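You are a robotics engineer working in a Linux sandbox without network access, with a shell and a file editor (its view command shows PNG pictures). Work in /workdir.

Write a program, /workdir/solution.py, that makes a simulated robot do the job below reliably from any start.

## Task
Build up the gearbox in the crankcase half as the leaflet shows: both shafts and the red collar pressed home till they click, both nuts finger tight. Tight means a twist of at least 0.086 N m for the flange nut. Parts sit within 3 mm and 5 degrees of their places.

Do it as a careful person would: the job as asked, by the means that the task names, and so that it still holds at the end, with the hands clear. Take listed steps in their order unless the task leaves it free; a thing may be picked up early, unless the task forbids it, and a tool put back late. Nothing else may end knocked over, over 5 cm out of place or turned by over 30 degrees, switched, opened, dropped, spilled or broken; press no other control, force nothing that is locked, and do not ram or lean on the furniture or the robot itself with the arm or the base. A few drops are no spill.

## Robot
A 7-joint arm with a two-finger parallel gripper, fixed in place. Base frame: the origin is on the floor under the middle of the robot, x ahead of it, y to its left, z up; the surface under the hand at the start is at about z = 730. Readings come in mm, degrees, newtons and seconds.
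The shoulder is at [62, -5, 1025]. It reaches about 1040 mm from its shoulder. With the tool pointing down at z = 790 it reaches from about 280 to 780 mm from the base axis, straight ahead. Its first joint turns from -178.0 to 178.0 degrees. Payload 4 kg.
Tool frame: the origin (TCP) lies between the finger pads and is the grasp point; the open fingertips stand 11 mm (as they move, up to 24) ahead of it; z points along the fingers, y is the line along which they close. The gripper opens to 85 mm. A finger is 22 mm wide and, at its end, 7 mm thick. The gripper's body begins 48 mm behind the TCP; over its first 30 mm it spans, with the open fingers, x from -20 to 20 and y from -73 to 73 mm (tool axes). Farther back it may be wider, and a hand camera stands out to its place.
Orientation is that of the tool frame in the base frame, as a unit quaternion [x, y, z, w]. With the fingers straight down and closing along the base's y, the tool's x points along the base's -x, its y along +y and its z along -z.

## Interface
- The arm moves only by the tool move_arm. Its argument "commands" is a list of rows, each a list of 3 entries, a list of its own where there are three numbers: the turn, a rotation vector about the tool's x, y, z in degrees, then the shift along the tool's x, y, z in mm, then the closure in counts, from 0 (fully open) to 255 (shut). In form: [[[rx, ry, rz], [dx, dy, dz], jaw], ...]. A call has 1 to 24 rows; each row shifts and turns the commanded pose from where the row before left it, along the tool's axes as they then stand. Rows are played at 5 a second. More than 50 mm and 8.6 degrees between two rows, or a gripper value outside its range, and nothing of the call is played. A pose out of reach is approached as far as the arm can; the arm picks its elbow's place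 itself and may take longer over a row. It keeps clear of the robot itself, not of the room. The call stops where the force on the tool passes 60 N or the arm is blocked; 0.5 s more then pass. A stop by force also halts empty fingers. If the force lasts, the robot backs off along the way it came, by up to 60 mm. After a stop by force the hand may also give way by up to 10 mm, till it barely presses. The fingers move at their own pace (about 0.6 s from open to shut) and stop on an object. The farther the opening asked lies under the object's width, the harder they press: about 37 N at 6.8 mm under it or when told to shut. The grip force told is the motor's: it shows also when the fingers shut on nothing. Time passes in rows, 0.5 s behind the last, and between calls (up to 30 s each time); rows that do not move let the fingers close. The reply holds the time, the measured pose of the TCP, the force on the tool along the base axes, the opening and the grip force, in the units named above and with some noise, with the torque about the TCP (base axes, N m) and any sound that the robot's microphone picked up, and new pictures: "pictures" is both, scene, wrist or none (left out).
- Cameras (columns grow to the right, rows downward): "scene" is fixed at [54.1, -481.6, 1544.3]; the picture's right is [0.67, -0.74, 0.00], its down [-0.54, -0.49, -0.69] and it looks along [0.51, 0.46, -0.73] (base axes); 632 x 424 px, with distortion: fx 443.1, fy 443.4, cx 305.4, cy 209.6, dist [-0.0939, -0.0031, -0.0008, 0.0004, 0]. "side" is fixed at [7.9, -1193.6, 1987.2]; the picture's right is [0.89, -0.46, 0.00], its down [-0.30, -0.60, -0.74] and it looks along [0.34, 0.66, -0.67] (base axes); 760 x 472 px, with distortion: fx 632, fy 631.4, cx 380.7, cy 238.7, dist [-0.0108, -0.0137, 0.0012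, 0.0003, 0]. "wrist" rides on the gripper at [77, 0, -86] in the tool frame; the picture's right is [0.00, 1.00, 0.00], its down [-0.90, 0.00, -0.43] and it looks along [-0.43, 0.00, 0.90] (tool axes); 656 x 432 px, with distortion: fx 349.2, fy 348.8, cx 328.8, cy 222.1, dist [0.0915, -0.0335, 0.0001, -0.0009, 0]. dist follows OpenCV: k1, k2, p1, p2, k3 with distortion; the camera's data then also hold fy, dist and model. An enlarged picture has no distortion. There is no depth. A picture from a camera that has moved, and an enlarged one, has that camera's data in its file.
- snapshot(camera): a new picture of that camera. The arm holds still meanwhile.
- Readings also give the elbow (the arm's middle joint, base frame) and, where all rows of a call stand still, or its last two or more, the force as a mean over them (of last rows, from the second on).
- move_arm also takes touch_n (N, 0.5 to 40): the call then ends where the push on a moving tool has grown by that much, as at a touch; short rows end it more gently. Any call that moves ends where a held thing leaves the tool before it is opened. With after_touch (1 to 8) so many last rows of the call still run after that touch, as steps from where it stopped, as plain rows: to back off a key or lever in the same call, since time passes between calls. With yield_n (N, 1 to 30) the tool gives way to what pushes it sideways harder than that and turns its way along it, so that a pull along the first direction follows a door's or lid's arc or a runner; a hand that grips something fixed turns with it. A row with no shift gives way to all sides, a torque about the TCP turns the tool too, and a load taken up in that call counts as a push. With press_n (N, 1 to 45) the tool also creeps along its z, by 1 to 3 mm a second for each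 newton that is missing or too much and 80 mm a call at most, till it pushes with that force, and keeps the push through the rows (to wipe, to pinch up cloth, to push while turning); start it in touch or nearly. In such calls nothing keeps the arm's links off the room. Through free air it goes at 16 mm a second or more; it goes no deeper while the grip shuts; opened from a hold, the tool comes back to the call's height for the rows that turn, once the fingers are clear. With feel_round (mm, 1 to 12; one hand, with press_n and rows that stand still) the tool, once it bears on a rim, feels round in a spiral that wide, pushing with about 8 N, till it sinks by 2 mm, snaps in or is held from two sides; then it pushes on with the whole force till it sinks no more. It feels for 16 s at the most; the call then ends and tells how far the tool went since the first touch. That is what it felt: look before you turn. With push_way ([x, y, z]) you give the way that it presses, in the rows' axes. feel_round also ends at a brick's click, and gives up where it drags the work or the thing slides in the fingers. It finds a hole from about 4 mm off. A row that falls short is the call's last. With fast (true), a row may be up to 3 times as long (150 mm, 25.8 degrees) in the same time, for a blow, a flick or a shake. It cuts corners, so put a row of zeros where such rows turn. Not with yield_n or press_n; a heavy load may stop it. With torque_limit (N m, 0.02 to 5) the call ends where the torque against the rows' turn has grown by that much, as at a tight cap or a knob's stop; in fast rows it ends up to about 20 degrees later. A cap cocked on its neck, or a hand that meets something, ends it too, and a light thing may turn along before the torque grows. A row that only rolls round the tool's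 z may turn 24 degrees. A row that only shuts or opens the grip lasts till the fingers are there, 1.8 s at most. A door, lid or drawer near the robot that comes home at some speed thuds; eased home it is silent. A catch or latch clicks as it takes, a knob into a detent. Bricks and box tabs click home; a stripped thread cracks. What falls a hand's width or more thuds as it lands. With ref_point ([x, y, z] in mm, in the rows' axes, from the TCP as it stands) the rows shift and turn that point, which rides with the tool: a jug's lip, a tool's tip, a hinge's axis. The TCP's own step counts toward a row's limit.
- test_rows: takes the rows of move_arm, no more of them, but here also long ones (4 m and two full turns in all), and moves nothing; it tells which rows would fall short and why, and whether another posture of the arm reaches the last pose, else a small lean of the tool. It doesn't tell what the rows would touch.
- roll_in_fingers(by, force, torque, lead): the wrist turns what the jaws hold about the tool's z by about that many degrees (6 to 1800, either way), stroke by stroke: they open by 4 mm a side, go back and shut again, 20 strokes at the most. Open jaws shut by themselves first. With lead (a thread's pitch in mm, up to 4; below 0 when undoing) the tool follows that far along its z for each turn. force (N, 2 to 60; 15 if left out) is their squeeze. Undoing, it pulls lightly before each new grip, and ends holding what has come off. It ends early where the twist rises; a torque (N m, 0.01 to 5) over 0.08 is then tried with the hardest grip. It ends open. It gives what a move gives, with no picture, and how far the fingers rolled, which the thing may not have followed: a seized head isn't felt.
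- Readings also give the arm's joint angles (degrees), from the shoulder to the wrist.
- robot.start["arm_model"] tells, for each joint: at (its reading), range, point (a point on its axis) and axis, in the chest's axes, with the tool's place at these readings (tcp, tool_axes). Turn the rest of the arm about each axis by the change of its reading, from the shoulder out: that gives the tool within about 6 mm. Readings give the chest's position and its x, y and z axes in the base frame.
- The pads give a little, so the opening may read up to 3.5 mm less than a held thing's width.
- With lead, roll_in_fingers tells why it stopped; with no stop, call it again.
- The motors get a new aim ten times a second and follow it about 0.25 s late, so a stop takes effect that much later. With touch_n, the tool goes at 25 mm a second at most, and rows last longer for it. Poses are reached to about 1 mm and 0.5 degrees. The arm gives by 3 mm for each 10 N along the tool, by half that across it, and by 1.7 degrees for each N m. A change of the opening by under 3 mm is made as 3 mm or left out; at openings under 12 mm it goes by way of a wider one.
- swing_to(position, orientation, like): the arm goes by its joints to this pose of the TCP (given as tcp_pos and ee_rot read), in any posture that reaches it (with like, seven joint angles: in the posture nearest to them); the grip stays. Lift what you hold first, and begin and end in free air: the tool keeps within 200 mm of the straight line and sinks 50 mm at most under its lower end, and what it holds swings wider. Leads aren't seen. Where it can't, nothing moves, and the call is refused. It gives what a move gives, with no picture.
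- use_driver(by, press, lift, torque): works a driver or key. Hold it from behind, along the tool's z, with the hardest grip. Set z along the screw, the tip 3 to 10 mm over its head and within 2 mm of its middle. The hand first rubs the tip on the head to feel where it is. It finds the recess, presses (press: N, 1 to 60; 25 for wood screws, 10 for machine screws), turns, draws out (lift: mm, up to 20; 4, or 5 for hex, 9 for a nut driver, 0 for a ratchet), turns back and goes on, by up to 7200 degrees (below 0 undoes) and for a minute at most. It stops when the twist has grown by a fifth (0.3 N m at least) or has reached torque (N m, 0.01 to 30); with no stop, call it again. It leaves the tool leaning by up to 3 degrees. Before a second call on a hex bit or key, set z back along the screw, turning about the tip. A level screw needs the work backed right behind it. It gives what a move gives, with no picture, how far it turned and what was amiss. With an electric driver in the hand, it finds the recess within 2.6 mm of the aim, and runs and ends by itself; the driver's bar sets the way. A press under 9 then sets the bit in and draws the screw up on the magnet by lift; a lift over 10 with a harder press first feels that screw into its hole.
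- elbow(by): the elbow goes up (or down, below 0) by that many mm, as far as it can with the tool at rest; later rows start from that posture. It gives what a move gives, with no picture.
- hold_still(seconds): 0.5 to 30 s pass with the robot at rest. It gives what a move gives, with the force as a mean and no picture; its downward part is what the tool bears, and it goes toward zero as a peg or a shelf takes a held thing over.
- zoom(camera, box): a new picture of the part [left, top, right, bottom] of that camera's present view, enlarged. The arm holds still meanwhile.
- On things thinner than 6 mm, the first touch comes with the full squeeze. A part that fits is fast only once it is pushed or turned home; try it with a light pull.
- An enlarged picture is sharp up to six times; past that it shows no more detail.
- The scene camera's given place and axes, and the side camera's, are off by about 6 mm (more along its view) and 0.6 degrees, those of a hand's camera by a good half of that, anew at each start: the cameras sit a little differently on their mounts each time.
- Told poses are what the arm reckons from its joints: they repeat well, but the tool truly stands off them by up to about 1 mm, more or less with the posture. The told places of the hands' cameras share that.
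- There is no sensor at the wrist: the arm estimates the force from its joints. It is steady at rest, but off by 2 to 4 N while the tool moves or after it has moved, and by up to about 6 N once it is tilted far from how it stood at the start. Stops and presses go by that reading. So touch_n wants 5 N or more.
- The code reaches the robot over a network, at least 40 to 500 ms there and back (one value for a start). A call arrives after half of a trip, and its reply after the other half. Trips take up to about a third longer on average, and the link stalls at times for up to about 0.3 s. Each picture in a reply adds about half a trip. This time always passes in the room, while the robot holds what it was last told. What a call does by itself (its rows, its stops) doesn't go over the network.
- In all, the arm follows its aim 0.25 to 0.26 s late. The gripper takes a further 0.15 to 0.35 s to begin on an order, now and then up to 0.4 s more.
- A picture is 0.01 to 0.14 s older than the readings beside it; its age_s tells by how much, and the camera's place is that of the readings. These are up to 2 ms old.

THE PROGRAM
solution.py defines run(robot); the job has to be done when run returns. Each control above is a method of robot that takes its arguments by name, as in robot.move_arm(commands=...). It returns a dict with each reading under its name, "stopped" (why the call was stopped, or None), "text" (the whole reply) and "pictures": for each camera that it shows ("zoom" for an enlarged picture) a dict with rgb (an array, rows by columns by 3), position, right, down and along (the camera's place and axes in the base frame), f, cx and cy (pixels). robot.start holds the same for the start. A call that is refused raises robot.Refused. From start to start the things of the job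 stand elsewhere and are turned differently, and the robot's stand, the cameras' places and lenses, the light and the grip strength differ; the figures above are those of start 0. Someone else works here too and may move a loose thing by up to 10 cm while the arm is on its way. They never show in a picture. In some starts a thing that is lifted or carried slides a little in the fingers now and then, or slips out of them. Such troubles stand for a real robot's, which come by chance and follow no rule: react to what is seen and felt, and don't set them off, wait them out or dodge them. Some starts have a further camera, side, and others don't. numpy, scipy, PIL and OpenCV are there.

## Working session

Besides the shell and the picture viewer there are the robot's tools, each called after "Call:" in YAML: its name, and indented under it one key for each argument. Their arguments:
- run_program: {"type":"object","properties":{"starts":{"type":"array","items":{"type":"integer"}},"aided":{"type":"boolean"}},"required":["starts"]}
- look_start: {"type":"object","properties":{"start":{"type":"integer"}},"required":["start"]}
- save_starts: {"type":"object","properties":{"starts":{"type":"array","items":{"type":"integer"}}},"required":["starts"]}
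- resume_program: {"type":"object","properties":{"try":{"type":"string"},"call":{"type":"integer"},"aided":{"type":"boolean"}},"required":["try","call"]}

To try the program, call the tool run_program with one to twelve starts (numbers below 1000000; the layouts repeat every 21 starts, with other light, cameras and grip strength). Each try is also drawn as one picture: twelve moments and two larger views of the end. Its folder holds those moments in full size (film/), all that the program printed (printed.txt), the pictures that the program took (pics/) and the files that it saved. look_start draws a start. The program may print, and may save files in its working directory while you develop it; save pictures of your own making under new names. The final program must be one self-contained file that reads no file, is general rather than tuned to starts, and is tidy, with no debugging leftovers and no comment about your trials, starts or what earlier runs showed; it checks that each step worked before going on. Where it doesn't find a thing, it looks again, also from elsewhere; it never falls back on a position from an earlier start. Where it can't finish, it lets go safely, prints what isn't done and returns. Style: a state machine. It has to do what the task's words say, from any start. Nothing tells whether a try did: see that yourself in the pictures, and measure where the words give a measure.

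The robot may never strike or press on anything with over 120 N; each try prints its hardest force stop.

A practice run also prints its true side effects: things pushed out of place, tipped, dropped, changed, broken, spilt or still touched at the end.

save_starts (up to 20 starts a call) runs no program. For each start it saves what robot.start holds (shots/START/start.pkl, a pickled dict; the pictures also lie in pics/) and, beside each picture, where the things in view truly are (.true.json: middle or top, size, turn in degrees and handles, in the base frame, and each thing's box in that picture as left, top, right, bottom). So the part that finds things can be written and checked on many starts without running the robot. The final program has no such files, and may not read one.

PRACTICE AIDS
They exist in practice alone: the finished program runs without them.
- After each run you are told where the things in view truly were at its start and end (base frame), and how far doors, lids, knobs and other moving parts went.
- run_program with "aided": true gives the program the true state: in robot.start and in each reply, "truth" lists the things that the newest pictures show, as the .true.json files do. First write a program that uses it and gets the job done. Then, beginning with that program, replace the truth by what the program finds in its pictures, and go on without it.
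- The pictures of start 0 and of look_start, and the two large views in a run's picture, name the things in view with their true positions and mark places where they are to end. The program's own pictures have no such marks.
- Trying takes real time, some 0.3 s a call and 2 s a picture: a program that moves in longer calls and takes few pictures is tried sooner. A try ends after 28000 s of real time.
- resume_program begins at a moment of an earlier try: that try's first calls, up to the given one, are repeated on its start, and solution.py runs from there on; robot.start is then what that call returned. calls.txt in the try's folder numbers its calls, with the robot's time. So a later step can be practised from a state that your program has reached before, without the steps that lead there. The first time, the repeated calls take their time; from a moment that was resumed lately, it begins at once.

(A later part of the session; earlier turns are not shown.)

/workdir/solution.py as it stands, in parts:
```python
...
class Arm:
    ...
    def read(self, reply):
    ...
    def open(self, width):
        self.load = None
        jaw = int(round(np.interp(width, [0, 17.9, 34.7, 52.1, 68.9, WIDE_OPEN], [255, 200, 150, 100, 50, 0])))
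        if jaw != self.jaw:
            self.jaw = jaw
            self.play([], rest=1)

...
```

```bash
cd /workdir && sed -n 1080,1560p solution.py
```

```text
# ---------------------------------------------------------------- grasps

PLAY, NARROW_PLAY = 9.0, 4.0    # how much wider than a part the fingers open
PITCHES = (0, 7, 14, 21, 28, 36, 45, 52, 58, -10, -20, -32, -45, -52, -58)
RAKE_WIDTH = 60


@dataclass
class Grasp:
    hand: np.ndarray
    pose: np.ndarray    # of the part, with the end that is taken on top
    play: float
    cost: float


@dataclass
class Release:
    pose: np.ndarray    # in which the part is to end
    rise: float         # how far above it the fingers let go
    cost: float


def effort(hands):
    """What it costs to have the hand at each pose: little in the middle of the arm's range, endless beyond."""
    strains = strain(hands)
    return np.where((strains < 1) & (hands[:, 2, 2] < -0.45), 3 * ramp(strains, 0.8, 1) + strains / 4, np.inf)


def upward_along_pads(hands):
    """The shift, in the plane of the pads, that raises each hand by one millimetre."""
    lines = hands[..., :3, 1]
    return (UP - lines * lines[..., 2:]) / (1 - lines[..., 2:] ** 2)


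def plain_tries(part):
    """Rows of a spin and a roll of the closing line, a pitch about it and an offset across the pads."""
    spins, rolls = ((0, 180), (-5, -2.5, 0, 2.5, 5)) if part is BRIDGE else (range(0, 360, 15), (0,))
    return np.array([(spin, roll, pitch, -np.sign(pitch) * PAD * share)
                     for spin, roll, pitch in product(spins, rolls, PITCHES)
                     for share in ((0, 0.4, 0.7, 1) if pitch else (0,))])


def thorough_tries(part, count):
    random = np.random.default_rng(0)
    spins = random.choice([0, 180], count) if part is BRIDGE else random.uniform(0, 360, count)
    return np.column_stack([spins, random.normal(0, 7, count), random.normal(0, 22, count),
                            random.uniform(-PAD, PAD, count)])


def grasps_on(part, pose, tries):
    """Hand poses with the pads as far down over a part's hold as is of use, and their costs."""
    middle, axis = carry(pose, UP * np.mean(part.hold))[0], pose[:3, 2]
    first = 0 if part is BRIDGE else heading(pose[2, :3])       # so that one of the lines is level
    lines = Rotation.from_euler("ZX", tries[:, :2] + [first, 0], degrees=True).apply([0, 1, 0]) @ pose[:3, :3].T
    levels = unit(np.cross(lines, -UP))
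    frames = np.stack([levels, lines, np.cross(levels, lines)], axis=-1)
    _, roll, pitch, aside = tries.T
    sin, cos, tip = np.sin(np.radians(pitch)), np.cos(np.radians(pitch)), fingertip(part.width)
    depth = abs(axis @ frames) @ [min(part.width / 2, 10), 0, np.ptp(part.hold) / 2]
    places = np.column_stack([-tip * sin - aside * cos, 0 * depth, depth - tip * cos - PAD * abs(sin)])
    hands = np.tile(np.eye(4), (len(tries), 1, 1))
    hands[:, :3, :3] = frames @ Rotation.from_euler("y", pitch[:, None], degrees=True).as_matrix()
    hands[:, :3, 3] = middle + np.einsum("nij,nj->ni", frames, places)
    askew, lean = angle_between(hands[:, :3, 2], -axis), angle_between(hands[:, :3, 2], -UP)
    costs = (askew / 25) ** 2 + (lean / 30) ** 2 + (roll / 4) ** 2 + 0.5 * (pitch < 0) + abs(aside) / 50
    usable = (abs(lines[:, 2]) < 0.55) & (askew < (95 if part.reversible else 180)) & (lean < 63)
    return hands[usable], costs[usable]


def contact(part, in_hands):
    """Along what length both pads bear on the part at each of its poses in the hand."""
    low, high = part.hold
    x, _, z = np.moveaxis(carry(in_hands, np.outer(np.linspace(low, high, 30), UP)), -1, 0)
    depth = fingertip(part.width) - z - part.width / 2 * abs(in_hands[:, 1, 2:3])
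    return (high - low) * np.mean(ramp(abs(x), PAD, PAD - 4) * ramp(depth, 0, 0.5) * (depth < 36), axis=1)


def squared_up(part, hand, pose):
    """A part's pose in the hand once the pads have shut on it."""
    in_hand = np.linalg.inv(hand) @ pose
    axes = in_hand[:3, :3]
    across = axes[1] * [part is not BRIDGE, 1, 0]
    axes = turn_between(axes @ across, [0, 1, 0]) @ axes
    if part is not BRIDGE:
        axes = axes @ turn(z=heading(across) - 90)
    middle = UP * np.mean(part.hold)
    return pose_of(carry(in_hand, middle)[0] * [1, 0, 1] - axes @ middle, axes)


def plan_grasps(part, pose, relief, narrow=False, count=60000):
    """For each firm way of holding a part, the best grasp that clears all else; the best of them first."""
    play, tries = (NARROW_PLAY, thorough_tries(part, count)) if narrow else (PLAY, plain_tries(part))
    points = hand_points(round(part.width + play)) + UP * (fingertip(part.width) - fingertip(part.width + play))
    ways = (pose, upside_down(part.shape, pose))[:1 + part.reversible]
    full = min(np.ptp(part.hold) - 2, 22)
    grasps, kinds = [], {}
    for way, some in product(ways, np.array_split(tries, len(tries) // 1000 + 1)):
        hands, costs = grasps_on(part, way, some)
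        hopeful = relief.rises(hands, points[::12])[min(MARGINS)] < np.ptp(part.hold) + 10
        hands, costs = hands[hopeful], costs[hopeful]
        for margin, rises in relief.rises(hands, points).items() if len(hands) else ():
            clear = shifted(hands, rises[:, None] * upward_along_pads(hands))
            lengths = contact(part, np.linalg.inv(clear) @ way)
            totals = costs + effort(clear) + MARGINS[margin] + 6 * ramp(lengths, full, 0)
            grasps += [Grasp(clear[index], way, play, totals[index])
                       for index in np.flatnonzero((lengths > min(0.35 * full, 6)) & (totals < np.inf))]
    for grasp in sorted(grasps, key=lambda grasp: grasp.cost)[:3000]:
        kinds.setdefault(tuple((squared_up(part, grasp.hand, grasp.pose) * [9, 9, 9, 0.3]).round().ravel()), grasp)
    return list(kinds.values())


def plan_release(part, in_hand, targets, costs, relief, slack):
    """Of the poses that a held part may end in, the best one over which the hand has room within the slack, or None."""
    hands = targets @ np.linalg.inv(in_hand)
    costs = costs + effort(hands) + effort(shifted(hands, 60 * UP))
    usable = np.flatnonzero(np.isfinite(costs))
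    points = np.vstack([hand_points(round(part.width + play)) for play in ((PLAY,) if part.bore else (0, PLAY))])
    releases = [Release(targets[index], rise, costs[index] + MARGINS[margin] + rise / 10)
                for margin, rises in relief.rises(hands[usable], points).items()
                for index, rise in zip(usable, rises) if rise <= slack]
    return min(releases, key=lambda release: release.cost, default=None)


@lru_cache
def landings(part):
    """Poses in which a part may be let go on the table, the base being towards -x, and their costs.

    It should come to stand upright. Failing that it lies on its side, with its top aslant towards the base.
    """
    shape, poses, costs = part.shape, [], []
    tipping = np.degrees(np.arctan2(shape.radius - 1, shape.height / 2))
    tilts = [tilt for tilt in range(-36, 37, 12) if abs(tilt) < 0.6 * tipping and part not in SHAFTS]
    tilts += [sign * angle_between(side[:3, 2], UP) for side in rests_of(part)[1:2] for sign in (1, -1)]
    for tilt, spin in product(tilts, spun(20)):
        pose = spin @ on_the_table(shape, turn(y=tilt))
        middle = carry(pose, shape.centre)[0]
        poses.append(shifted(pose, middle * [-1, -1, 0]))
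        costs.append(middle[2] - shape.centre[2] if abs(tilt) < 60 else 30 + abs(abs(heading(pose[:3, 2])) - 125) / 5)
    return np.array(poses), np.array(costs)


def plan_set_down(part, in_hand, spot, relief):
    poses, costs = landings(part)
    return plan_release(part, in_hand, pose_of(spot, turn(z=azimuth(spot))) @ poses, costs, relief, 8)


def way_out(shape, pose, depth_in_others):
    """Poses that lift a thing, each edged aside and tilted as far as it takes to clear what overhangs it."""
    start = middle = pose_of(carry(pose, shape.centre)[0])
    points, path = carry(np.linalg.inv(start) @ pose, thinned(shape.body, 300)), []

    def freedom(changes):
        depths = depth_in_others(carry(varied(middle, np.zeros(3), changes), points))
        return -ramp(depths, -0.8, 1.5).sum(axis=1) / 30

    for _ in range(14):
        middle = shifted(middle, 2.5 * UP)
        if freedom(np.zeros((1, 6)))[0] < 0:
            change = maximise(freedom, np.array([1.5, 1.5, 0, 4, 4, 0]), rounds=5, count=64)
            middle = varied(middle, np.zeros(3), change[None])[0]
        path.append(middle @ np.linalg.inv(start) @ pose)
    return path


def plan_rake(part, pose, others):
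    """The start and end of a stroke that draws a part over free table to where it can be taken, or None."""
    middle, points = carry(pose, part.shape.centre)[0], hand_points(RAKE_WIDTH)
    body = thinned(part.shape.body, 1500)
    own = Relief(np.zeros(CELLS, bool), [(part.shape, pose)])
    strokes = []
    for angle, length in product(range(-60, 61, 15), (35, 60, 85, 110)):
        bearing = azimuth(middle) + angle
        outward = turn(z=bearing)[:, 0]
        swing = wrapped(bearing + 90 - heading(pose[:3, 0]), 180) * (part is BRIDGE)    # it squares up to the fingers
        swept = np.array([pose_of(pose[:3, 3] - outward * (length - 10) * share, turn(z=swing * share) @ pose[:3, :3])
                          for share in np.linspace(0.2, 1, 7)])
        cost = (others.rises(shifted(swept, 3 * UP), body)[2].max() / 3 + abs(swing) / 20
                + 4 * (not plan_grasps(part, swept[-1], others)) + length * (0.4 - np.cos(np.radians(angle))) / 40)
        for pitch in range(15, 60, 10):
            hand = pose_of(middle, hand_axes(bearing, pitch))
            hand[2, 3] += TABLE + 2.5 - carry(hand, points)[:, 2].min()
            behind = np.array([shifted(hand, outward * way) for way in range(0, 150, 3)])
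            start = behind[np.argmin(own.rises(behind, points)[6])]
            hands = np.array([shifted(start, -outward * way) for way in np.linspace(0, length, 12)])
            strokes.append((cost + effort(hands).max() + others.rises(hands, points)[2].max() + pitch / 60,
                            start, hands[-1]))
    cost, start, end = min(strokes, key=lambda stroke: stroke[0])
    return (start, end) if cost < 16 else None


def bearing_hands(part, pose, random, count=4000):
    """Poses of the shut hand that bear on a part's top with the fingertips' lowest corner, and their costs."""
    body = carry(pose, part.shape.body)
    apart = np.linalg.norm((body - carry(pose, part.shape.centre))[:, :2], axis=1)
    near = apart < part.bore / 2 + 5 + 10 * (part is BRIDGE)
    spots = random.choice(body[near & (body[:, 2] > body[near, 2].max() - 0.5)], count)
    angles = np.column_stack([random.uniform(0, 360, count), random.normal(0, 20, (count, 2)) + [0, 180]])
    hands = np.tile(np.eye(4), (count, 1, 1))
    hands[:, :3, :3] = Rotation.from_euler("ZYX", angles, degrees=True).as_matrix()
    corners = np.sign(-hands[:, 2, :3]) * [PAD, FINGER, fingertip(0)]
    hands[:, :3, 3] = spots - np.einsum("nij,nj->ni", hands[:, :3, :3], corners)
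    return hands, effort(hands) + (angle_between(hands[:, :3, 2], -UP) / 25) ** 2


def plan_drag(part, pose, relief, depth_in_others, random):
    """The start and end of a stroke in which the shut fingers slide a part out of a corner, or None."""
    body, points = carry(pose, thinned(part.shape.body, 400)) + 1.5 * UP, hand_points(0)
    hands, costs = bearing_hands(part, pose, random)
    clear = np.flatnonzero((relief.rises(hands, points[::3])[2] < 1) & (costs < np.inf))[:300]
    hands, costs, strokes = hands[clear], costs[clear], []
    for bearing in range(0, 360, 20) if len(hands) else ():
        way, totals, ends = turn(z=bearing)[:, 0], costs, []
        for length in range(0, 45, 4):
            totals = np.maximum(totals, costs + 5 * relief.rises(shifted(hands, length * way), points)[2])
            if totals.min() > 10 or np.mean(depth_in_others(body + length * way) > 0.8) > 0.02:
                break
            ends.append((totals.min(), hands[np.argmin(totals)], length))
        for cost, start, length in ends[:0:-5]:
            grasps = plan_grasps(part, shifted(pose, length * way), relief, narrow=True, count=8000)
            cost += (grasps[0].cost if grasps else 30 - length / 4) + random.uniform(0, 3)
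            strokes.append((cost, start, shifted(start, (length + 2) * way)))
    return min(strokes, key=lambda stroke: stroke[0])[1:] if strokes else None


# ---------------------------------------------------------------- finding things

# How firmly the camera is kept to its told place and axes. Its roll can hardly be told from a turn of what it sees.
MOUNT_STIFFNESS = np.array([0.1, 0.1, 0.1, 3, 3, 10])


def views_of(shape, pose, views, most=2):
    """The views that show a thing from most nearly above."""
    middle = carry(pose, shape.centre)
    showing = [view for view in views if view.shows(middle)[0]]
    return sorted(showing, key=lambda view: angle_between(view.eye - middle[0], UP))[:most]


def showing(shape, pose, views):
    """The views that show a thing nearly as fully as the best of them does."""
    shares = [view.shows(thinned(shape.body, 200), pose).mean() for view in views]
    return [view for view, share in zip(views, shares) if share > 0.7 * max(shares)]


def slack_on_table(pose, shift, spin):
    """The spread, along a thing's own axes, of sliding and spinning on the table."""
    upright = abs(pose[2, :3]) > 0.7
    return [*(shift * ~upright), *(spin * upright)]


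def ranked(shape, poses, views, spin=5):
    """Fits a shape roughly at each pose; the best match first."""
    matches = [fit(shape, pose, seen, slack_on_table(pose, 2, spin), (1,))
               for pose in poses if (seen := views_of(shape, pose, views))]
    matches.sort(key=lambda match: -match.score)
    return [match for index, match in enumerate(matches)
            if all(np.linalg.norm(match.pose[:3, 3] - better.pose[:3, 3]) > 4 for better in matches[:index])]


def shown(places, views):
    return places[np.any([view.shows(places) for view in views], axis=0)]


def cases_in(shape, views, places):
    poses = search(shape, laid(shape, spun(10), places), views, 3)
    return ranked(shape, [pose @ pose_of(axes=turn(z=spin)) for pose in poses for spin in range(-16, 17, 8)], views)


def blocks_in(views, bench):
    poses = search(BLOCK, laid(BLOCK, spun(6, 180), shown(bench.occupied(40, 4), views)), views, 3)
    return ranked(BLOCK, [pose @ pose_of([shift, 0, 0]) for pose in poses for shift in range(-21, 22, 7)], views)[:3]


def sightings(part, views, bench, anyhow):
    """Where the views may show a part: as it is laid out, or also lying any other way on the table."""
    shape = part.shape
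    places = shown(bench.occupied(shape.radius + 4 + 10 * anyhow, 4 if part is BRIDGE else 2), views)
    poses = [block.pose @ socket for block in blocks_in(views, bench) for socket in SOCKETS] if part in SHAFTS else []
    for rest in rests_of(part)[:3 if anyhow else part not in SHAFTS]:
        spins = spun(10 if part is BRIDGE or abs(rest[2, 2]) < 0.5 else 360)
        found = search(shape, laid(shape, spins @ rest, places), views, 4)
        poses += found + [end_for_end(shape, pose) for pose in found if part in SHAFTS and abs(rest[2, 2]) < 0.5]
    return [match for match in ranked(shape, poses, views) if match.colours > 0.3]


def attitudes(part, steepest):
    """Poses in which a part may lean: its axis in all directions, and the bridge at all spins too."""
    step = 20 if part is BRIDGE else 7.5 if part in SHAFTS else 12
    return [on_the_table(part.shape, turn(z=bearing) @ turn(y=tilt) @ spin[:3, :3])
            for tilt in np.linspace(0, steepest, round(steepest / step) + 1)
            for bearing in np.linspace(0, 360, int(360 / step * np.sin(np.radians(tilt))) + 1, endpoint=False)
            for spin in spun(12 if part is BRIDGE else 360)]


def strays(part, views, places, grounds, on_edge):
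    """Where the views may show a part that lies on one of some height maps, the lowest first; the likeliest first.

    Flat parts on edge look much like the case's rim, and are only looked for when asked.
    """
    shape, support = part.shape, widened(grounds[-1], 2)
    flat = shape.flat and not on_edge
    steepest = 40 if part is BRIDGE else 60 if flat else 90 if part.reversible else 180
    batches = (rested(shape, poses, grounds, support) for poses in laid(shape, attitudes(part, steepest), places))
    matches = [fit(shape, pose, seen, [2, 2, 2.5, 6, 6, 6], (1.3, 0.6))
               for pose in search(shape, batches, views, 10, on_table=False) if (seen := showing(shape, pose, views))]
    matches = [match for match in matches if not flat or angle_between(match.pose[:3, 2], UP) < 65]
    return sorted(matches, key=lambda match: -match.edges * match.colours)


def identified(part, pose, views, spread):
    """The match of a part at a pose if close-ups show it there, and not one that looks like it."""
    def closely(shape, pose):
        slack = [*spread[:5], 20 if shape is NUT.shape else spread[5]]
        courses = [(1, 0.4, 0.15), (0.4, 0.15)][:1 + shape.slender]     # blurred, a shaft's shine passes for its edge
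        return max((fit(shape, pose, views, slack, blurs) for blurs in courses), key=lambda match: match.score)

    poses = [pose]
    if part is BRIDGE:
        poses.append(pose @ spun(180)[1])
    elif not part.reversible:
        poses.append(upside_down(part.shape, pose))
    match = max((closely(part.shape, pose) for pose in poses), key=lambda match: match.score)
    rivals = [rival for group in LOOKALIKES if part in group for rival in group if rival is not part]
    if match.edges < 0.8 or match.colours < 0.5:
        return None
    return match if all(closely(rival.shape, pose).score < match.score for rival in rivals) else None


def in_the_fingers(part, pose, view):
    """A held part where a close-up shows it: near the pose expected, unless it has plainly slid or swung."""
    shape, spin, pivot = part.shape, 20 if part is NUT else 1, UP * np.mean(part.hold)

    def kept_at(pose):
        return fit(shape, pose, [view], [1.2, 0.7, 1.2, 0, 0.6, spin], (0.7, 0.3, 0.15), pivot)

    def slid_from(pose):
        rough = fit(shape, pose, [view], [3.5, 1, 3.5, 0, 4, spin], (1.3, 0.6), pivot)
        return fit(shape, rough.pose, [view], [1.5, 0.3, 1.5, 0, 2, spin / 4], (0.4, 0.15), pivot)

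    kept, others = kept_at(pose), [slid_from(pose)]
    if shape.slender and max(kept.edges, others[0].edges) < 0.95:
        others += [kept_at(pose @ pose_of(shift * UP)) for shift in (-12, -8, -4, 4, 8, 12)]
        others += map(slid_from, varied(pose, pivot, np.outer(np.linspace(-60, 60, 16), [0, 0, 0, 0, 1, 0])))
    other = max(others, key=lambda match: match.edges * match.colours)
    return other if other.edges > kept.edges + 0.06 else kept


def level_of(step, case, view, expected):
    """The height at which a view shows a step's part on its pin, or None."""
    levels = step.seat + np.arange(-4, 16, 0.25)
    shape = step.part.shape
    poses = case @ np.array([step.pose(level) for level in levels])
    aspect = view.aspect(shape, case @ step.pose(step.seat + 3))
    edges = view.edge_score(aspect, poses, 0.35 * view.pixels_per_mm(poses[0, :3, 3]))
    colours = view.colour_score(aspect, poses)
    best = np.argmax(edges + colours)
    like_the_case = list(shape.surfaces) == ["grey"]
    least = 0.72 if like_the_case and not expected else 0.55
    return levels[best] if edges[best] > least and colours[best] > 0.6 else None


def as_seen_in(view, shape, rough):
    """The pose that a thing has in one view, whose camera may sit well off its told place."""
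    poses = [rough @ pose_of(lift * UP, turn(z=spin)) for lift in range(-12, 13, 6) for spin in (-7, 0, 7)]
    matches = (fit(shape, pose, [view], [5, 5, 2, 0, 0, 3], (2, 1)) for pose in poses)
    return max(matches, key=lambda match: match.edges).pose


def calibration(shape, views, poses, mount_error):
    """The camera's mount error and the shape's one pose on the table, from its pose as each view has it."""
    told = [view.pose @ np.linalg.inv(mount_error) for view in views]
    points = [view.aspect(shape, pose, 60).edges[:, :3] for view, pose in zip(views, poses)]

    def unpacked(x):
        return pose_of(x[:3], turn(*x[3:6])), pose_of([*x[6:8], TABLE], turn(z=x[8]))

    def misfit(x):
        error, true = unpacked(x)
        misses = [MOUNT_STIFFNESS * x[:6]]
        for view, pose, camera, some in zip(views, poses, told, points):
            seen = carry(np.linalg.inv(view.pose) @ pose, some)
            meant = carry(np.linalg.inv(camera @ error) @ true, some)
            misses.append((meant[:, :2] * seen[:, 2:] / meant[:, 2:] - seen[:, :2]).ravel())
        return np.concatenate(misses)

    result = least_squares(misfit, [0] * 6 + [*poses[0][:2, 3], heading(poses[0][:3, 0])])
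    return *unpacked(result.x), np.sqrt(np.mean(result.fun ** 2))


# ---------------------------------------------------------------- the job

SURVEYS = ([(450, 160), (450, -190), (620, -190), (620, 160), (790, 160), (790, -190)],
           [(410, -210), (410, 250), (550, 250), (550, -210), (690, -210), (690, 250), (830, 250), (830, -150)])
CALIBRATION_LOOKS = (330, 90, 0), (230, 90, -8), (230, 0, 22), (230, -90, -8), (330, -90, 0)
RUMMAGE_LOOKS = list(product((-90, -45, 0, 45, 90), (-18, -8, 12, 26, 38)))
DRAG_FORCE = 9
NUT_TORQUE = 0.18       # N m
CHECK_ANGLES = 90, 55   # between the camera's side and the case
MOST_VISITS = 14        # of one state within one step


class State(Enum):
    START = auto()
    SURVEY = auto()
    FIND_CASE = auto()
    CALIBRATE = auto()
    FIND = auto()
    RUMMAGE = auto()
    PICK = auto()
    RAKE = auto()
    DRAG = auto()
    CARRY = auto()
    THREAD = auto()
    SET_DOWN = auto()
    CHECK = auto()
    MESH = auto()
    PRESS = auto()
    TIGHTEN = auto()
    NEXT = auto()
    UNBLOCK = auto()
    FINISH = auto()
    DONE = auto()


class Job:
    """Each state is a method of the same name, which gives the next state."""

    def __init__(self, robot):
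        self.robot = robot
        self.arm = Arm(robot)
        self.bench = Bench()
        self.steps = leaflet()      # those still to do
        self.built = CASE           # the case with what is in it
        self.case = None            # its pose
        self.rough_case = None      # its match and its shape in the survey
        self.pictures = []          # of the last survey
        self.views = []
        self.random = np.random.default_rng(0)
        self.begin_step()

    def begin_step(self):
        self.visits = Counter()
        self.found = None           # the part's pose where it lies
        self.hint = None            # where it was last seen or let go
        self.searched = []          # places that have been rummaged for it
        self.surveyed = False       # the table has been surveyed since the part was last moved
        self.around = []            # tall things near it
        self.astray = False         # it does not stand as it was laid out, so that any hold on it is makeshift
        self.in_hand = None         # its pose in the tool frame
        self.misses = 0             # how often it has not gone onto its pin in this hold
        self.let_go = False         # it has left the fingers, and may be on its pin
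        self.threaded = False       # it was on its pin when it left them
        self.level = None           # the height at which it sits on its pin
        self.driven = None          # what showed that it has been pressed or screwed home

    def left_at(self, place):
        self.hint, self.surveyed, self.misses = place * [1, 1, 0] + TABLE * UP, False, 0

    @property
    def step(self):
        return self.steps[0]

    @property
    def part(self):
        return self.step.part

    def run(self):
        state = State.START
        while state is not State.DONE:
            self.visits[state] += 1
            if self.visits[state] > MOST_VISITS:
                state = State.FINISH
            try:
                state = getattr(self, state.name.lower())()
            except Slipped:
                print(f"The {self.part.name} slipped from the fingers.")
                self.left_at(self.arm.pose[:3, 3])
                self.let_go, self.threaded = True, False
                state = State.CHECK
            except (Blocked, self.robot.Refused):
```

```bash
cd /workdir && sed -n 1560,2085p solution.py
```

```text
            except (Blocked, self.robot.Refused):
                state = State.UNBLOCK

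    def resume(self):
        if self.case is None:
            return State.SURVEY
        if self.arm.load is not None:
            return State.CARRY
        return State.CHECK if self.let_go else State.FIND

    # ------------------------------------------------------------ looking

    def start(self):
        self.arm.unwind()
        return State.SURVEY

    def survey(self):
        arm = self.arm
        if arm.load is None:
            arm.open(WIDE_OPEN)
        self.pictures, views = [], []
        for x, y in SURVEYS[1 - self.visits[State.SURVEY] % 2]:
            place = np.array([x, y, TABLE])
            arm.look(place, 430, -azimuth(place), SIGHT_ANGLE)
            for box in HALVES:
                self.pictures.append(arm.picture(box))
                views.append(arm.past_the_fingers(self.pictures[-1]))
        arm.table_shade = table_shade_in(views)
        for view in views:
            view.table_shade = arm.table_shade
        self.bench.update(views)
        self.views, self.surveyed = views, True
        return State.FIND_CASE

    def assemblies(self):
        """What the case may look like now."""
        return [self.built.joined(self.part.shape, self.step.x, self.step.seat)] * self.let_go + [self.built]

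    def find_case(self):
        if self.case is not None and any(match.edges > 0.7 for shape in self.assemblies()
                                         for match in ranked(shape, [self.case], self.views, 1)):
            return self.resume()
        places = self.bench.occupied(120, 4)
        places = places[np.linalg.norm(places - [600, 0, TABLE], axis=1) < 330]
        matches = [(match, shape) for shape in self.assemblies() for match in cases_in(shape, self.views, places)]
        self.case = None
        if not matches:
            return State.SURVEY
        self.rough_case = max(matches, key=lambda entry: entry[0].score)
        return State.CALIBRATE

    def calibrate(self):
        """Looks at the case from several sides to learn how the camera sits, and which way round the case is."""
        arm, (rough, shape) = self.arm, self.rough_case
        middle = rough.pose[:3, 3] + 26 * UP
        poses, pictures, views = [], [], []
        for look in CALIBRATION_LOOKS:
            arm.look(middle, *look)
            poses.append(arm.pose)
            pictures.append(arm.close_up(middle, 55))
            views.append(arm.past_the_fingers(pictures[-1]))
        first = [as_seen_in(view, shape, rough.pose) for view in views]
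        ways = ([fit(shape, pose @ way, [view], [0.8, 0.8, 2, 0.4, 0.4, 0.5]) for pose, view in zip(first, views)]
                for way in spun(180))
        matches = max(ways, key=lambda matches: sum(match.score for match in matches))
        if min(match.edges for match in matches) < 0.6:
            return State.SURVEY
        error, case, misfit = calibration(shape, views, [match.pose for match in matches], arm.mount_error)
        if misfit > 0.6:
            return State.SURVEY
        shift = arm.frame_shift
        arm.align_frames(poses, pictures)
        arm.mount_error, self.case = error, shifted(case, arm.frame_shift - shift)
        self.views = [arm.view(picture) for picture in self.pictures]
        self.bench.update(self.views)
        return self.resume()

    def sight_case(self):
        """Measures the case anew from where the hand is. Tells whether it is still there."""
        view = self.arm.past_the_fingers(self.arm.picture(OVERVIEW))
        match = max((fit(shape, self.case, [view], [3, 3, 0, 0, 0, 1], (1.5, 0.7, 0.3)) for shape in self.assemblies()),
                    key=lambda match: match.edges)
        if match.edges > 0.65:
            self.case = match.pose
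        return match.edges > 0.65

    def find(self):
        anyhow = self.visits[State.FIND] > 1
        places = [match.pose[:3, 3] for match in sightings(self.part, self.views, self.bench, anyhow)[:3]]
        for place in places if self.hint is None else [self.hint, *places]:
            self.found = self.inspect(place, anyhow)
            if self.found is not None:
                self.hint = self.found[:3, 3]
                self.astray = self.found[2, 2] < 0.9
                return State.PICK
        return State.RUMMAGE if self.surveyed else State.SURVEY

    def inspect(self, place, anyhow):
        """Looks at the table round a place. Gives the part's pose if it is there."""
        arm, part = self.arm, self.part
        arm.open(WIDE_OPEN)
        arm.look(place, 350)
        overview = arm.view(arm.picture(OVERVIEW))
        before = self.bench.taken
        self.bench.update([overview])
        for match in sightings(part, [overview], self.bench, anyhow)[:2]:
            in_block = part in SHAFTS and match.pose[2, 2] > 0.9
            match = identified(part, match.pose, [self.close_view(match.pose)], slack_on_table(match.pose, 2, 2))
            if match and (in_block or match.free > 0.55 and match.edges + match.free > 1.75 * anyhow):
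                pose = match.pose
                self.bench.taken = before
                overview.hide(part.shape.body, pose)
                self.bench.update([overview])
                self.around = self.tall_things([overview], pose)
                return pose
        return None

    def close_view(self, pose):
        shape = self.part.shape
        radius = np.hypot(shape.radius, shape.height / 2) + 8
        return self.arm.past_the_fingers(self.arm.close_up(carry(pose, shape.centre)[0], radius))

    def hiding_places(self):
        """Places, and how far round them, where a lost part may be: where it was last, the case, and sightings."""
        shape, case = self.part.shape, self.case[:3, 3]
        spots = [(case, 120 + shape.radius)]
        if self.hint is not None and np.linalg.norm(self.hint - case) > 60:
            spots.insert(0, (self.hint, 70 + max(shape.radius, shape.height / 2)))
        places = [match.pose[:3, 3] for match in sightings(self.part, self.views, self.bench, anyhow=True)]
        places.sort(key=lambda place: sum(np.linalg.norm(place - old) < 36 for old in self.searched))
        return spots + [(place, 36) for place in places[:2]]

    def rummage(self):
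        """Looks from several sides for a part that has fallen into the case, or on or against another thing."""
        self.arm.open(WIDE_OPEN)
        for spot, half in self.hiding_places():
            self.searched.append(spot)
            places = at_height(square_grid(half, 6 if self.part is BRIDGE else 3) + spot[:2], TABLE)
            places = places[widened(self.bench.taken, 10)[cells_of(places)] > 0]
            self.found = self.stray_among(places, spot, 250 + half) if len(places) else None
            if self.found is not None:
                self.hint, self.astray = self.found[:3, 3] * [1, 1, 0] + TABLE * UP, True
                return State.PICK
        return State.SURVEY

    def stray_among(self, places, spot, distance):
        """Gives the part's pose if it lies, in any way, at one of the places round a spot."""
        part, shape = self.part, self.part.shape
        overviews = self.look_round(spot * [1, 1, 0] + (TABLE + 20) * UP, places + 20 * UP, distance)
        block = self.block_in(overviews)
        grounds = [heights_of([(thing, self.case), *block]) for thing in (CASE, self.built)]
        grounds.append(np.maximum(grounds[-1], LOW * self.bench.taken))
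        matches = strays(part, overviews, places, grounds, on_edge=self.visits[State.RUMMAGE] % 2 == 0)
        for pose in [match.pose for match in matches if match.edges > 0.65 and self.is_loose(match.pose)][:2]:
            views = self.look_round(carry(pose, shape.centre)[0], carry(pose, shape.body), 230 + shape.radius, pose)
            match = identified(part, pose, showing(shape, pose, views), [1.5, 1.5, 1.5, 6, 6, 4])
            if match and self.is_loose(match.pose):
                self.around = self.tall_things(overviews, match.pose)
                return match.pose
        return None

    def look_round(self, place, points, distance, pose=None):
        """Three unlike views of a place that show the most of some points; close-ups if the part's pose is given."""
        arm, views = self.arm, []
        hands = np.array([arm.looking_at(place, distance, *look) for look in RUMMAGE_LOOKS])
        sights = (hands @ arm.mount)[:, :3, 3] - place
        rays = unit(sights)[:, None, None] * np.arange(0, 120, 5)[:, None] + thinned(points, 100)[:, None]
        seen = self.depth_in_gearbox(rays.reshape(-1, 3)).reshape(rays.shape[:3]).max(axis=2) < 0
        wanted, merits = np.ones(seen.shape[1]), ramp(strain(hands), 1.1, 0.95)
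        for _ in range(3):
            best = np.argmax(merits * (1 + seen @ wanted))
            wanted[seen[best]] *= 0.5 if pose is None else 1
            merits *= ramp(angle_between(sights, sights[best]), 0, 20)
            arm.travel(hands[best])
            view = arm.past_the_fingers(arm.picture(OVERVIEW)) if pose is None else self.close_view(pose)
            views.append(view.hide_behind(self.built, self.case))
        return views

    def depth_in_gearbox(self, points):
        return self.built.depth(carry(np.linalg.inv(self.case), points))

    def is_loose(self, pose):
        """Whether the part can lie at a pose, which it cannot where the table or the gearbox is."""
        points = carry(pose, self.part.shape.core)
        return np.mean(self.depth_in_gearbox(points) > 0) < 0.35 and points[:, 2].min() > TABLE - 3

    def block_in(self, views):
        return [(BLOCK, block.pose) for block in blocks_in(views, self.bench)[:1] if block.colours > 0.6]

    def tall_things(self, views, but):
        """The block and the shafts and tubes that stand about, except the one at a pose."""
        def apart(pose):
            return np.linalg.norm(pose[:3, 3] - but[:3, 3]) > self.part.shape.radius

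        things = self.block_in(views)
        if self.part is DARK_SHAFT:
            sockets = [pose @ socket for _, pose in things for socket in SOCKETS if apart(pose @ socket)]
            things += [(BRIGHT_SHAFT.shape, shaft.pose) for shaft in ranked(BRIGHT_SHAFT.shape, sockets, views)[:1]]
        if any(step.part is TUBE for step in self.steps):
            tubes = sightings(TUBE, views, self.bench, anyhow=False)
            things += [(TUBE.shape, tube.pose) for tube in tubes if tube.score > 2.2 and apart(tube.pose)]
        return things

    # ------------------------------------------------------------ fetching

    def relief(self, things=(), without=False):
        """How high things stand on the table, with or without the part that was found."""
        taken = self.bench.without(self.part.shape, self.found) if without else self.bench.taken
        return Relief(taken & ~self.bench.off_the_table(), [(self.built, self.case), *things])

    def plan_seat(self, in_hand, relief):
        """How to let the part go on its pin, with the camera facing the case."""
        step = self.step
        targets = self.case @ step.pose(step.seat) @ spun(360 if self.part is BRIDGE else 15)
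        ahead = self.arm.mount[:3, 3] + 180 * turn(y=-SIGHT_ANGLE)[:, 2]
        aside = np.linalg.norm((carry(targets @ np.linalg.inv(in_hand), ahead)[:, 0] - self.case[:3, 3])[:, :2], axis=1)
        slack = max(step.mouth - step.seat - 1.5 * self.part.shape.height, step.travel + 2)
        return plan_release(self.part, in_hand, targets, aside / 80, relief, slack)

    def free_spot(self):
        shape = self.part.shape
        return self.bench.free_spot(max(shape.radius, shape.height / 2), self.arm.pose[:3, 3])

    def may_be_fitted(self):
        """A part that is astray is first stood on the table, except a shaft, which would not stand."""
        return not self.astray or self.part in SHAFTS

    def serves_to_fit(self, in_hand, relief):
        """Whether the part can be fitted in a hold; in a makeshift one even if it swings a little."""
        swings = np.outer((-4, 4) if self.astray else 0, [0, 0, 0, 0, 1, 0])
        return self.may_be_fitted() and all(self.plan_seat(pose, relief)
                                            for pose in varied(in_hand, UP * np.mean(self.part.hold), swings))

    def choose_grasp(self, relief):
        """The best grasp that serves to fit the part; else the best that serves to lay it down."""
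        part, spot = self.part, self.free_spot()
        for narrow in (False, True):
            best, least = None, np.inf
            for grasp in plan_grasps(part, self.found, relief, narrow):
                in_hand = squared_up(part, grasp.hand, grasp.pose)
                if not narrow and self.serves_to_fit(in_hand, relief):
                    return grasp
                release = grasp.cost < least and plan_set_down(part, in_hand, spot, relief)
                if release and grasp.cost + release.cost < least:
                    best, least = grasp, grasp.cost + release.cost
            if best:
                self.astray = True
                return best
        return None

    def pick(self):
        arm, part = self.arm, self.part
        self.let_go = False
        grasp = self.choose_grasp(self.relief(self.around, without=True))
        if grasp is None:
            return State.RAKE
        hand, pose = grasp.hand, grasp.pose
        arm.open(part.width + grasp.play)
        gap = carry(pose, part.shape.body)[:, 2].max() + 4 - carry(hand, hand_points(round(arm.width)))[:, 2].min()
        near = shifted(hand, gap * upward_along_pads(hand))
        arm.travel(near)
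        arm.approach(near, 0, 0.1 * grasp.play + 0.1)
        arm.line(hand, 3, touch_n=9)
        if arm.off(hand) > 3:
            arm.line(near, 5)
            return State.DRAG if self.astray and self.visits[State.PICK] % 2 == 0 else State.FIND
        arm.shut()
        if not part.width - 6 < arm.width < part.width + 4:
            arm.open(part.width + grasp.play)
            return State.FIND
        self.hold(squared_up(part, arm.pose, pose))
        if self.astray and not self.draw_out():
            arm.open(part.width + grasp.play)
            return State.DRAG
        self.bench.taken = self.bench.without(part.shape, self.found)
        return State.CARRY

    def draw_out(self):
        """Eases the held part out from between other things, or back if it is caught. Tells whether it came."""
        arm, start = self.arm, self.arm.pose
        path = way_out(self.part.shape, start @ self.in_hand, self.depth_in_gearbox)
        caught = arm.play(path @ np.linalg.inv(self.in_hand), touch_n=20) and arm.pose[2, 3] < start[2, 3] + 25
        if caught:
            arm.line(start, 3, touch_n=12)
        return not caught

    def hold(self, in_hand):
        arm, shape = self.arm, self.part.shape
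        self.in_hand = in_hand
        arm.load, arm.held_width = carry(in_hand, thinned(shape.body, 600)), arm.width
        arm.hang = np.linalg.norm(arm.load, axis=1).max() * shape.slender

    def rake(self):
        """Draws a part that is too far out to be taken towards the base, with the open fingers behind it."""
        arm = self.arm
        on_table = carry(self.found, self.part.shape.body)[:, 2].min() < TABLE + 4
        stroke = on_table and plan_rake(self.part, self.found, self.relief(self.around, without=True))
        if not stroke:
            return State.DRAG
        start, end = stroke
        arm.open(RAKE_WIDTH)
        arm.travel(start)
        arm.approach(start, 20, 1)
        arm.line(start, 3, touch_n=8)
        if arm.off(start) < 3:
            arm.line(end, 4, touch_n=14)
            self.left_at((self.found + arm.pose - start)[:3, 3])
            arm.line(shifted(arm.pose, 8 * unit((start - end)[:3, 3])), 4)
        return State.FIND

    def drag(self):
        """Slides a part that the fingers cannot get round into the open, with the shut fingers on its top."""
        arm = self.arm
        stroke = plan_drag(self.part, self.found, self.relief(self.around, without=True), self.depth_in_gearbox,
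                           self.random)
        if stroke is None:
            return State.SURVEY
        start, end = stroke
        arm.rise()
        arm.shut()
        arm.travel(start)
        arm.approach(start, 8, 0.7)
        if arm.line(shifted(start, -6 * UP), 1.5, touch_n=6):
            arm.push(DRAG_FORCE, rows=3)
            arm.line(shifted(arm.pose, (end - start)[:3, 3]), 2, **arm.downward(DRAG_FORCE))
        arm.rise()
        return State.FIND

    def measure_hold(self):
        """Measures how the part sits in the fingers. Tells whether it could."""
        arm, shape = self.arm, self.part.shape
        pose = arm.pose @ self.in_hand
        view = arm.view(arm.close_up(carry(pose, shape.centre)[0], 0.6 * max(shape.radius, shape.height / 2) + 18))
        match = in_the_fingers(self.part, pose, view)
        if match.edges < 0.8 or match.colours < 0.4:
            return False
        self.hold(np.linalg.inv(arm.pose) @ match.pose)
        return True

    def carry(self):
        """Brings the part over its place, and measures both there."""
        arm = self.arm
        if self.misses or self.astray:      # the part shows more plainly against the bare table
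            spot = self.free_spot()
            arm.look(spot + 150 * turn(z=azimuth(spot))[:, 0], 200)
            if not self.measure_hold():
                return State.SET_DOWN
        plan = self.plan_seat(self.in_hand, self.relief())
        if plan is None or self.misses > 2 or not self.may_be_fitted():
            return State.SET_DOWN
        self.astray = False
        expected = self.in_hand
        arm.travel(plan.pose @ np.linalg.inv(expected))
        if not self.sight_case() and self.visits[State.CARRY] == 1:
            return State.SURVEY
        if not self.measure_hold() and not self.misses:
            self.misses += 1
            return State.CARRY
        return State.CARRY if angle_between(expected[:3, 2], self.in_hand[:3, 2]) > 6 else State.THREAD

    def set_down(self):
        arm, spot = self.arm, self.free_spot()
        plan = plan_set_down(self.part, self.in_hand, spot, self.relief())
        if plan is None:
            hand = pose_of(spot, hand_axes(azimuth(spot)))
            hand[2, 3] += TABLE + 1 - carry(hand, np.vstack([arm.load, hand_points(round(arm.width))]))[:, 2].min()
        else:
            hand = shifted(plan.pose, plan.rise * UP) @ np.linalg.inv(self.in_hand)
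        arm.travel(hand)
        arm.approach(hand, 12, 1.5)
        arm.line(shifted(hand, -3 * UP), 1.5, touch_n=6)
        arm.open(self.part.width + 2 * PLAY)
        self.left_at(spot)
        return State.FIND

    # ------------------------------------------------------------ fitting

    def thread(self):
        arm, step = self.arm, self.step
        plan = self.plan_seat(self.in_hand, self.relief())
        if plan is None:
            return State.SET_DOWN
        target, rise = plan.pose, plan.rise
        # Keep the spin that the hand has now, unless the part has only one.
        if self.part is not BRIDGE:
            now = (arm.pose @ self.in_hand)[:3, :3]
            target = pose_of(target[:3, 3], turn_between(now[:, 2], UP) @ now)

        def hand_at(height):
            return shifted(target, UP * (height - step.seat)) @ np.linalg.inv(self.in_hand)

        def height():
            return (arm.pose @ self.in_hand)[2, 3] - TABLE

        arm.clicked = False
        self.misses += 1
        entered, low = step.mouth - 3.5, step.seat + max(rise, step.travel)
        arm.approach(hand_at(step.mouth), 4, 0.6)
        arm.line(hand_at(step.mouth - 5), 1.5, touch_n=6)
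        if height() > entered:
            arm.push(8, rows=3, feel_round=3)
        if height() > entered:
            return State.CARRY
        for _ in range(2):
            if height() > low + 1:
                down = low - 2 * (rise < 2) - height()
                arm.line(shifted(arm.pose, UP * down), 2.5, touch_n=6)
        if height() > max(low + 4, step.mouth - 1.2 * self.part.shape.height):
            return State.CARRY
        self.left_at(arm.pose[:3, 3])
        self.let_go, self.threaded, self.driven = True, True, "it clicked" if arm.clicked else None
        arm.open(self.part.width + PLAY)
        return State.CHECK

    def bearing_to_case(self, place, angle):
        """The bearing nearest to zero at which the hand at a place makes an angle with the case."""
        return wrapped(heading(self.case[:3, 0]) + angle - azimuth(place), 180)

    def check(self):
        arm, step = self.arm, self.step
        shape = self.part.shape
        middle = carry(self.case @ step.pose(step.seat + 4), UP * 0.7 * shape.height)[0]
        arm.rise()
        arm.open(WIDE_OPEN)
        for angle in CHECK_ANGLES:
            arm.look(middle, 200, self.bearing_to_case(middle, angle), -15)
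            if not self.sight_case() and self.visits[State.CHECK] == 1:
                return State.SURVEY
            view = arm.view(arm.close_up(middle, min(shape.radius, 40) + shape.height / 4 + 12))
            self.level = level_of(step, self.case, view.hide_behind(self.built, self.case), self.threaded)
            if self.level is not None:
                break
        else:
            return State.FIND
        if self.level < step.seat + 4 and (self.driven or not step.travel):
            return State.NEXT
        if self.part in MATES:
            return State.MESH
        return State.TIGHTEN if self.part is NUT else State.PRESS

    def fingertips_at(self, x, height, width):
        """The upright hand pose with the fingertips at a height in the case, closing across it."""
        place = (self.case @ [x, 0, height + fingertip(width), 1])[:3]
        return pose_of(place, hand_axes(azimuth(place) + self.bearing_to_case(place, 0)))

    def mesh(self):
        """Rocks the bright gear of the pair, so that the dark one's teeth drop between its own."""
        arm, mate = self.arm, MATES[self.part]
        hand = self.fingertips_at(BRIGHT, self.step.seat + 4, mate.width)
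        arm.open(mate.width + PLAY)
        arm.travel(hand)
        arm.approach(hand, 20, 0.6)
        arm.line(hand, 2, touch_n=8)
        if arm.off(hand) < 2:
            arm.shut()
            arm.play([hand @ pose_of(axes=turn(z=13 * swing)) for swing in np.sin(np.linspace(0, 4 * np.pi, 24))])
            arm.open(mate.width + PLAY)
        return State.CHECK

    def press(self):
        """Presses on the part's top, astride its pin, till it clicks or has sunk to its seat."""
        arm, step, part = self.arm, self.step, self.part
        width = part.bore + 1.3 if part.bore else 0
        hand = self.fingertips_at(step.x, self.level + part.shape.height, width)
        arm.open(width)
        arm.travel(hand)
        arm.clicked = False
        arm.approach(hand, 5, 0.6)
        arm.line(shifted(hand, UP * (step.seat - self.level - 4)), 1.5, touch_n=6)
        for force in (15, 25, 35, 45) if step.travel else (12,):
            arm.push(force)
            if arm.clicked:
                self.driven = "it clicked"
                return State.CHECK
        if step.travel and self.visits[State.PRESS] > 2:
            self.driven = "it goes no deeper, but no click was heard"
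        return State.CHECK

    def tighten(self):
        arm = self.arm
        place = self.fingertips_at(self.step.x, self.level + NUT.hold[0], NUT.width)[:3, 3]
        hand = pose_of(place, hand_axes(azimuth(place)))
        arm.open(NUT.width + PLAY)
        arm.travel(hand)
        arm.approach(hand, 12, 0.6)
        arm.line(hand, 2, touch_n=8)
        if arm.off(hand) > 2:
            return State.CHECK
        arm.settle(hand, 0.6)
        tight = self.screw_down() and self.screw_down()
        self.driven = f"it bears a twist of {NUT_TORQUE} N m" if tight else None
        return State.CHECK

    def screw_down(self):
        """Rolls the nut on for a while. Tells whether it held against the torque, with the fingers still round it."""
        reply = self.arm.read(self.robot.roll_in_fingers(by=1800, force=15, torque=NUT_TORQUE, lead=1.25))
        return "torque asked for" in str(reply["stopped"]) and self.arm.width > NUT.width + 3.5

    def next(self):
        step = self.steps.pop(0)
        print(f"The {step.part.name} is in place" + (f": {self.driven}." if self.driven else "."))
        self.built = self.built.joined(step.part.shape, step.x, step.seat)
        self.begin_step()
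        return State.FIND if self.steps else State.FINISH

    # ------------------------------------------------------------ trouble and the end

    def unblock(self):
        self.arm.unwind()
        return self.resume()

    def finish(self):
        arm = self.arm
        try:
            if arm.load is not None:
                self.set_down()
            arm.unwind()
        except (Slipped, Blocked, self.robot.Refused):
            print("The arm could not draw back as planned.")
        if self.steps:
            print("Not done:", ", ".join(step.part.name for step in self.steps))
        return State.DONE


def run(robot):
    Job(robot).run()
```

```bash
cd /workdir && python3 - <<'E'
import glob,re,ast
for f in sorted(glob.glob('src/[a-y]_*.py')):
    t=open(f).read().strip('\n')+'\n'
    if not f.endswith('a_head.py'): t='\n\n'+t
    open(f,'w').write(t)
E
python3 mk.py - && python3 - <<'E'
import ast,re,collections
t=open('/workdir/solution.py').read()
print('4 newlines:',len(re.findall(r'\n\n\n\n',t)))
tree=ast.parse(t)
names=collections.Counter(re.findall(r'[A-Za-z_][A-Za-z_0-9]*',t))
defs=set()
for n in ast.walk(tree):
    if isinstance(n,(ast.FunctionDef,ast.ClassDef)): defs.add(n.name)
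    if isinstance(n,ast.Name) and isinstance(n.ctx,ast.Store): defs.add(n.id)
    if isinstance(n,ast.Attribute) and isinstance(n.ctx,ast.Store): defs.add(n.attr)
    if isinstance(n,ast.alias): defs.add(n.asname or n.name)
print([d for d in defs if names[d]<2])
E
cp solution.py final_v6.py; grep -n "^# ---" solution.py; python3 -c "import solution" && md5sum solution.py
```

```text
4 newlines: 0
['find', 'tighten', 'mesh', 'rummage', 'drag', 'finish', 'find_case', 'calibrate', 'rake', '__post_init__', 'unblock', 'check', 'press', 'thread', 'pick']
22:# ---------------------------------------------------------------- geometry
85:# ---------------------------------------------------------------- shapes
286:# ---------------------------------------------------------------- the gearbox
435:# ---------------------------------------------------------------- pictures
668:# ---------------------------------------------------------------- the arm
962:# ---------------------------------------------------------------- the table
1083:# ---------------------------------------------------------------- grasps
1307:# ---------------------------------------------------------------- finding things
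1471:# ---------------------------------------------------------------- the job
f3c643a47ae8007322701fcfe8937d8d  solution.py
```

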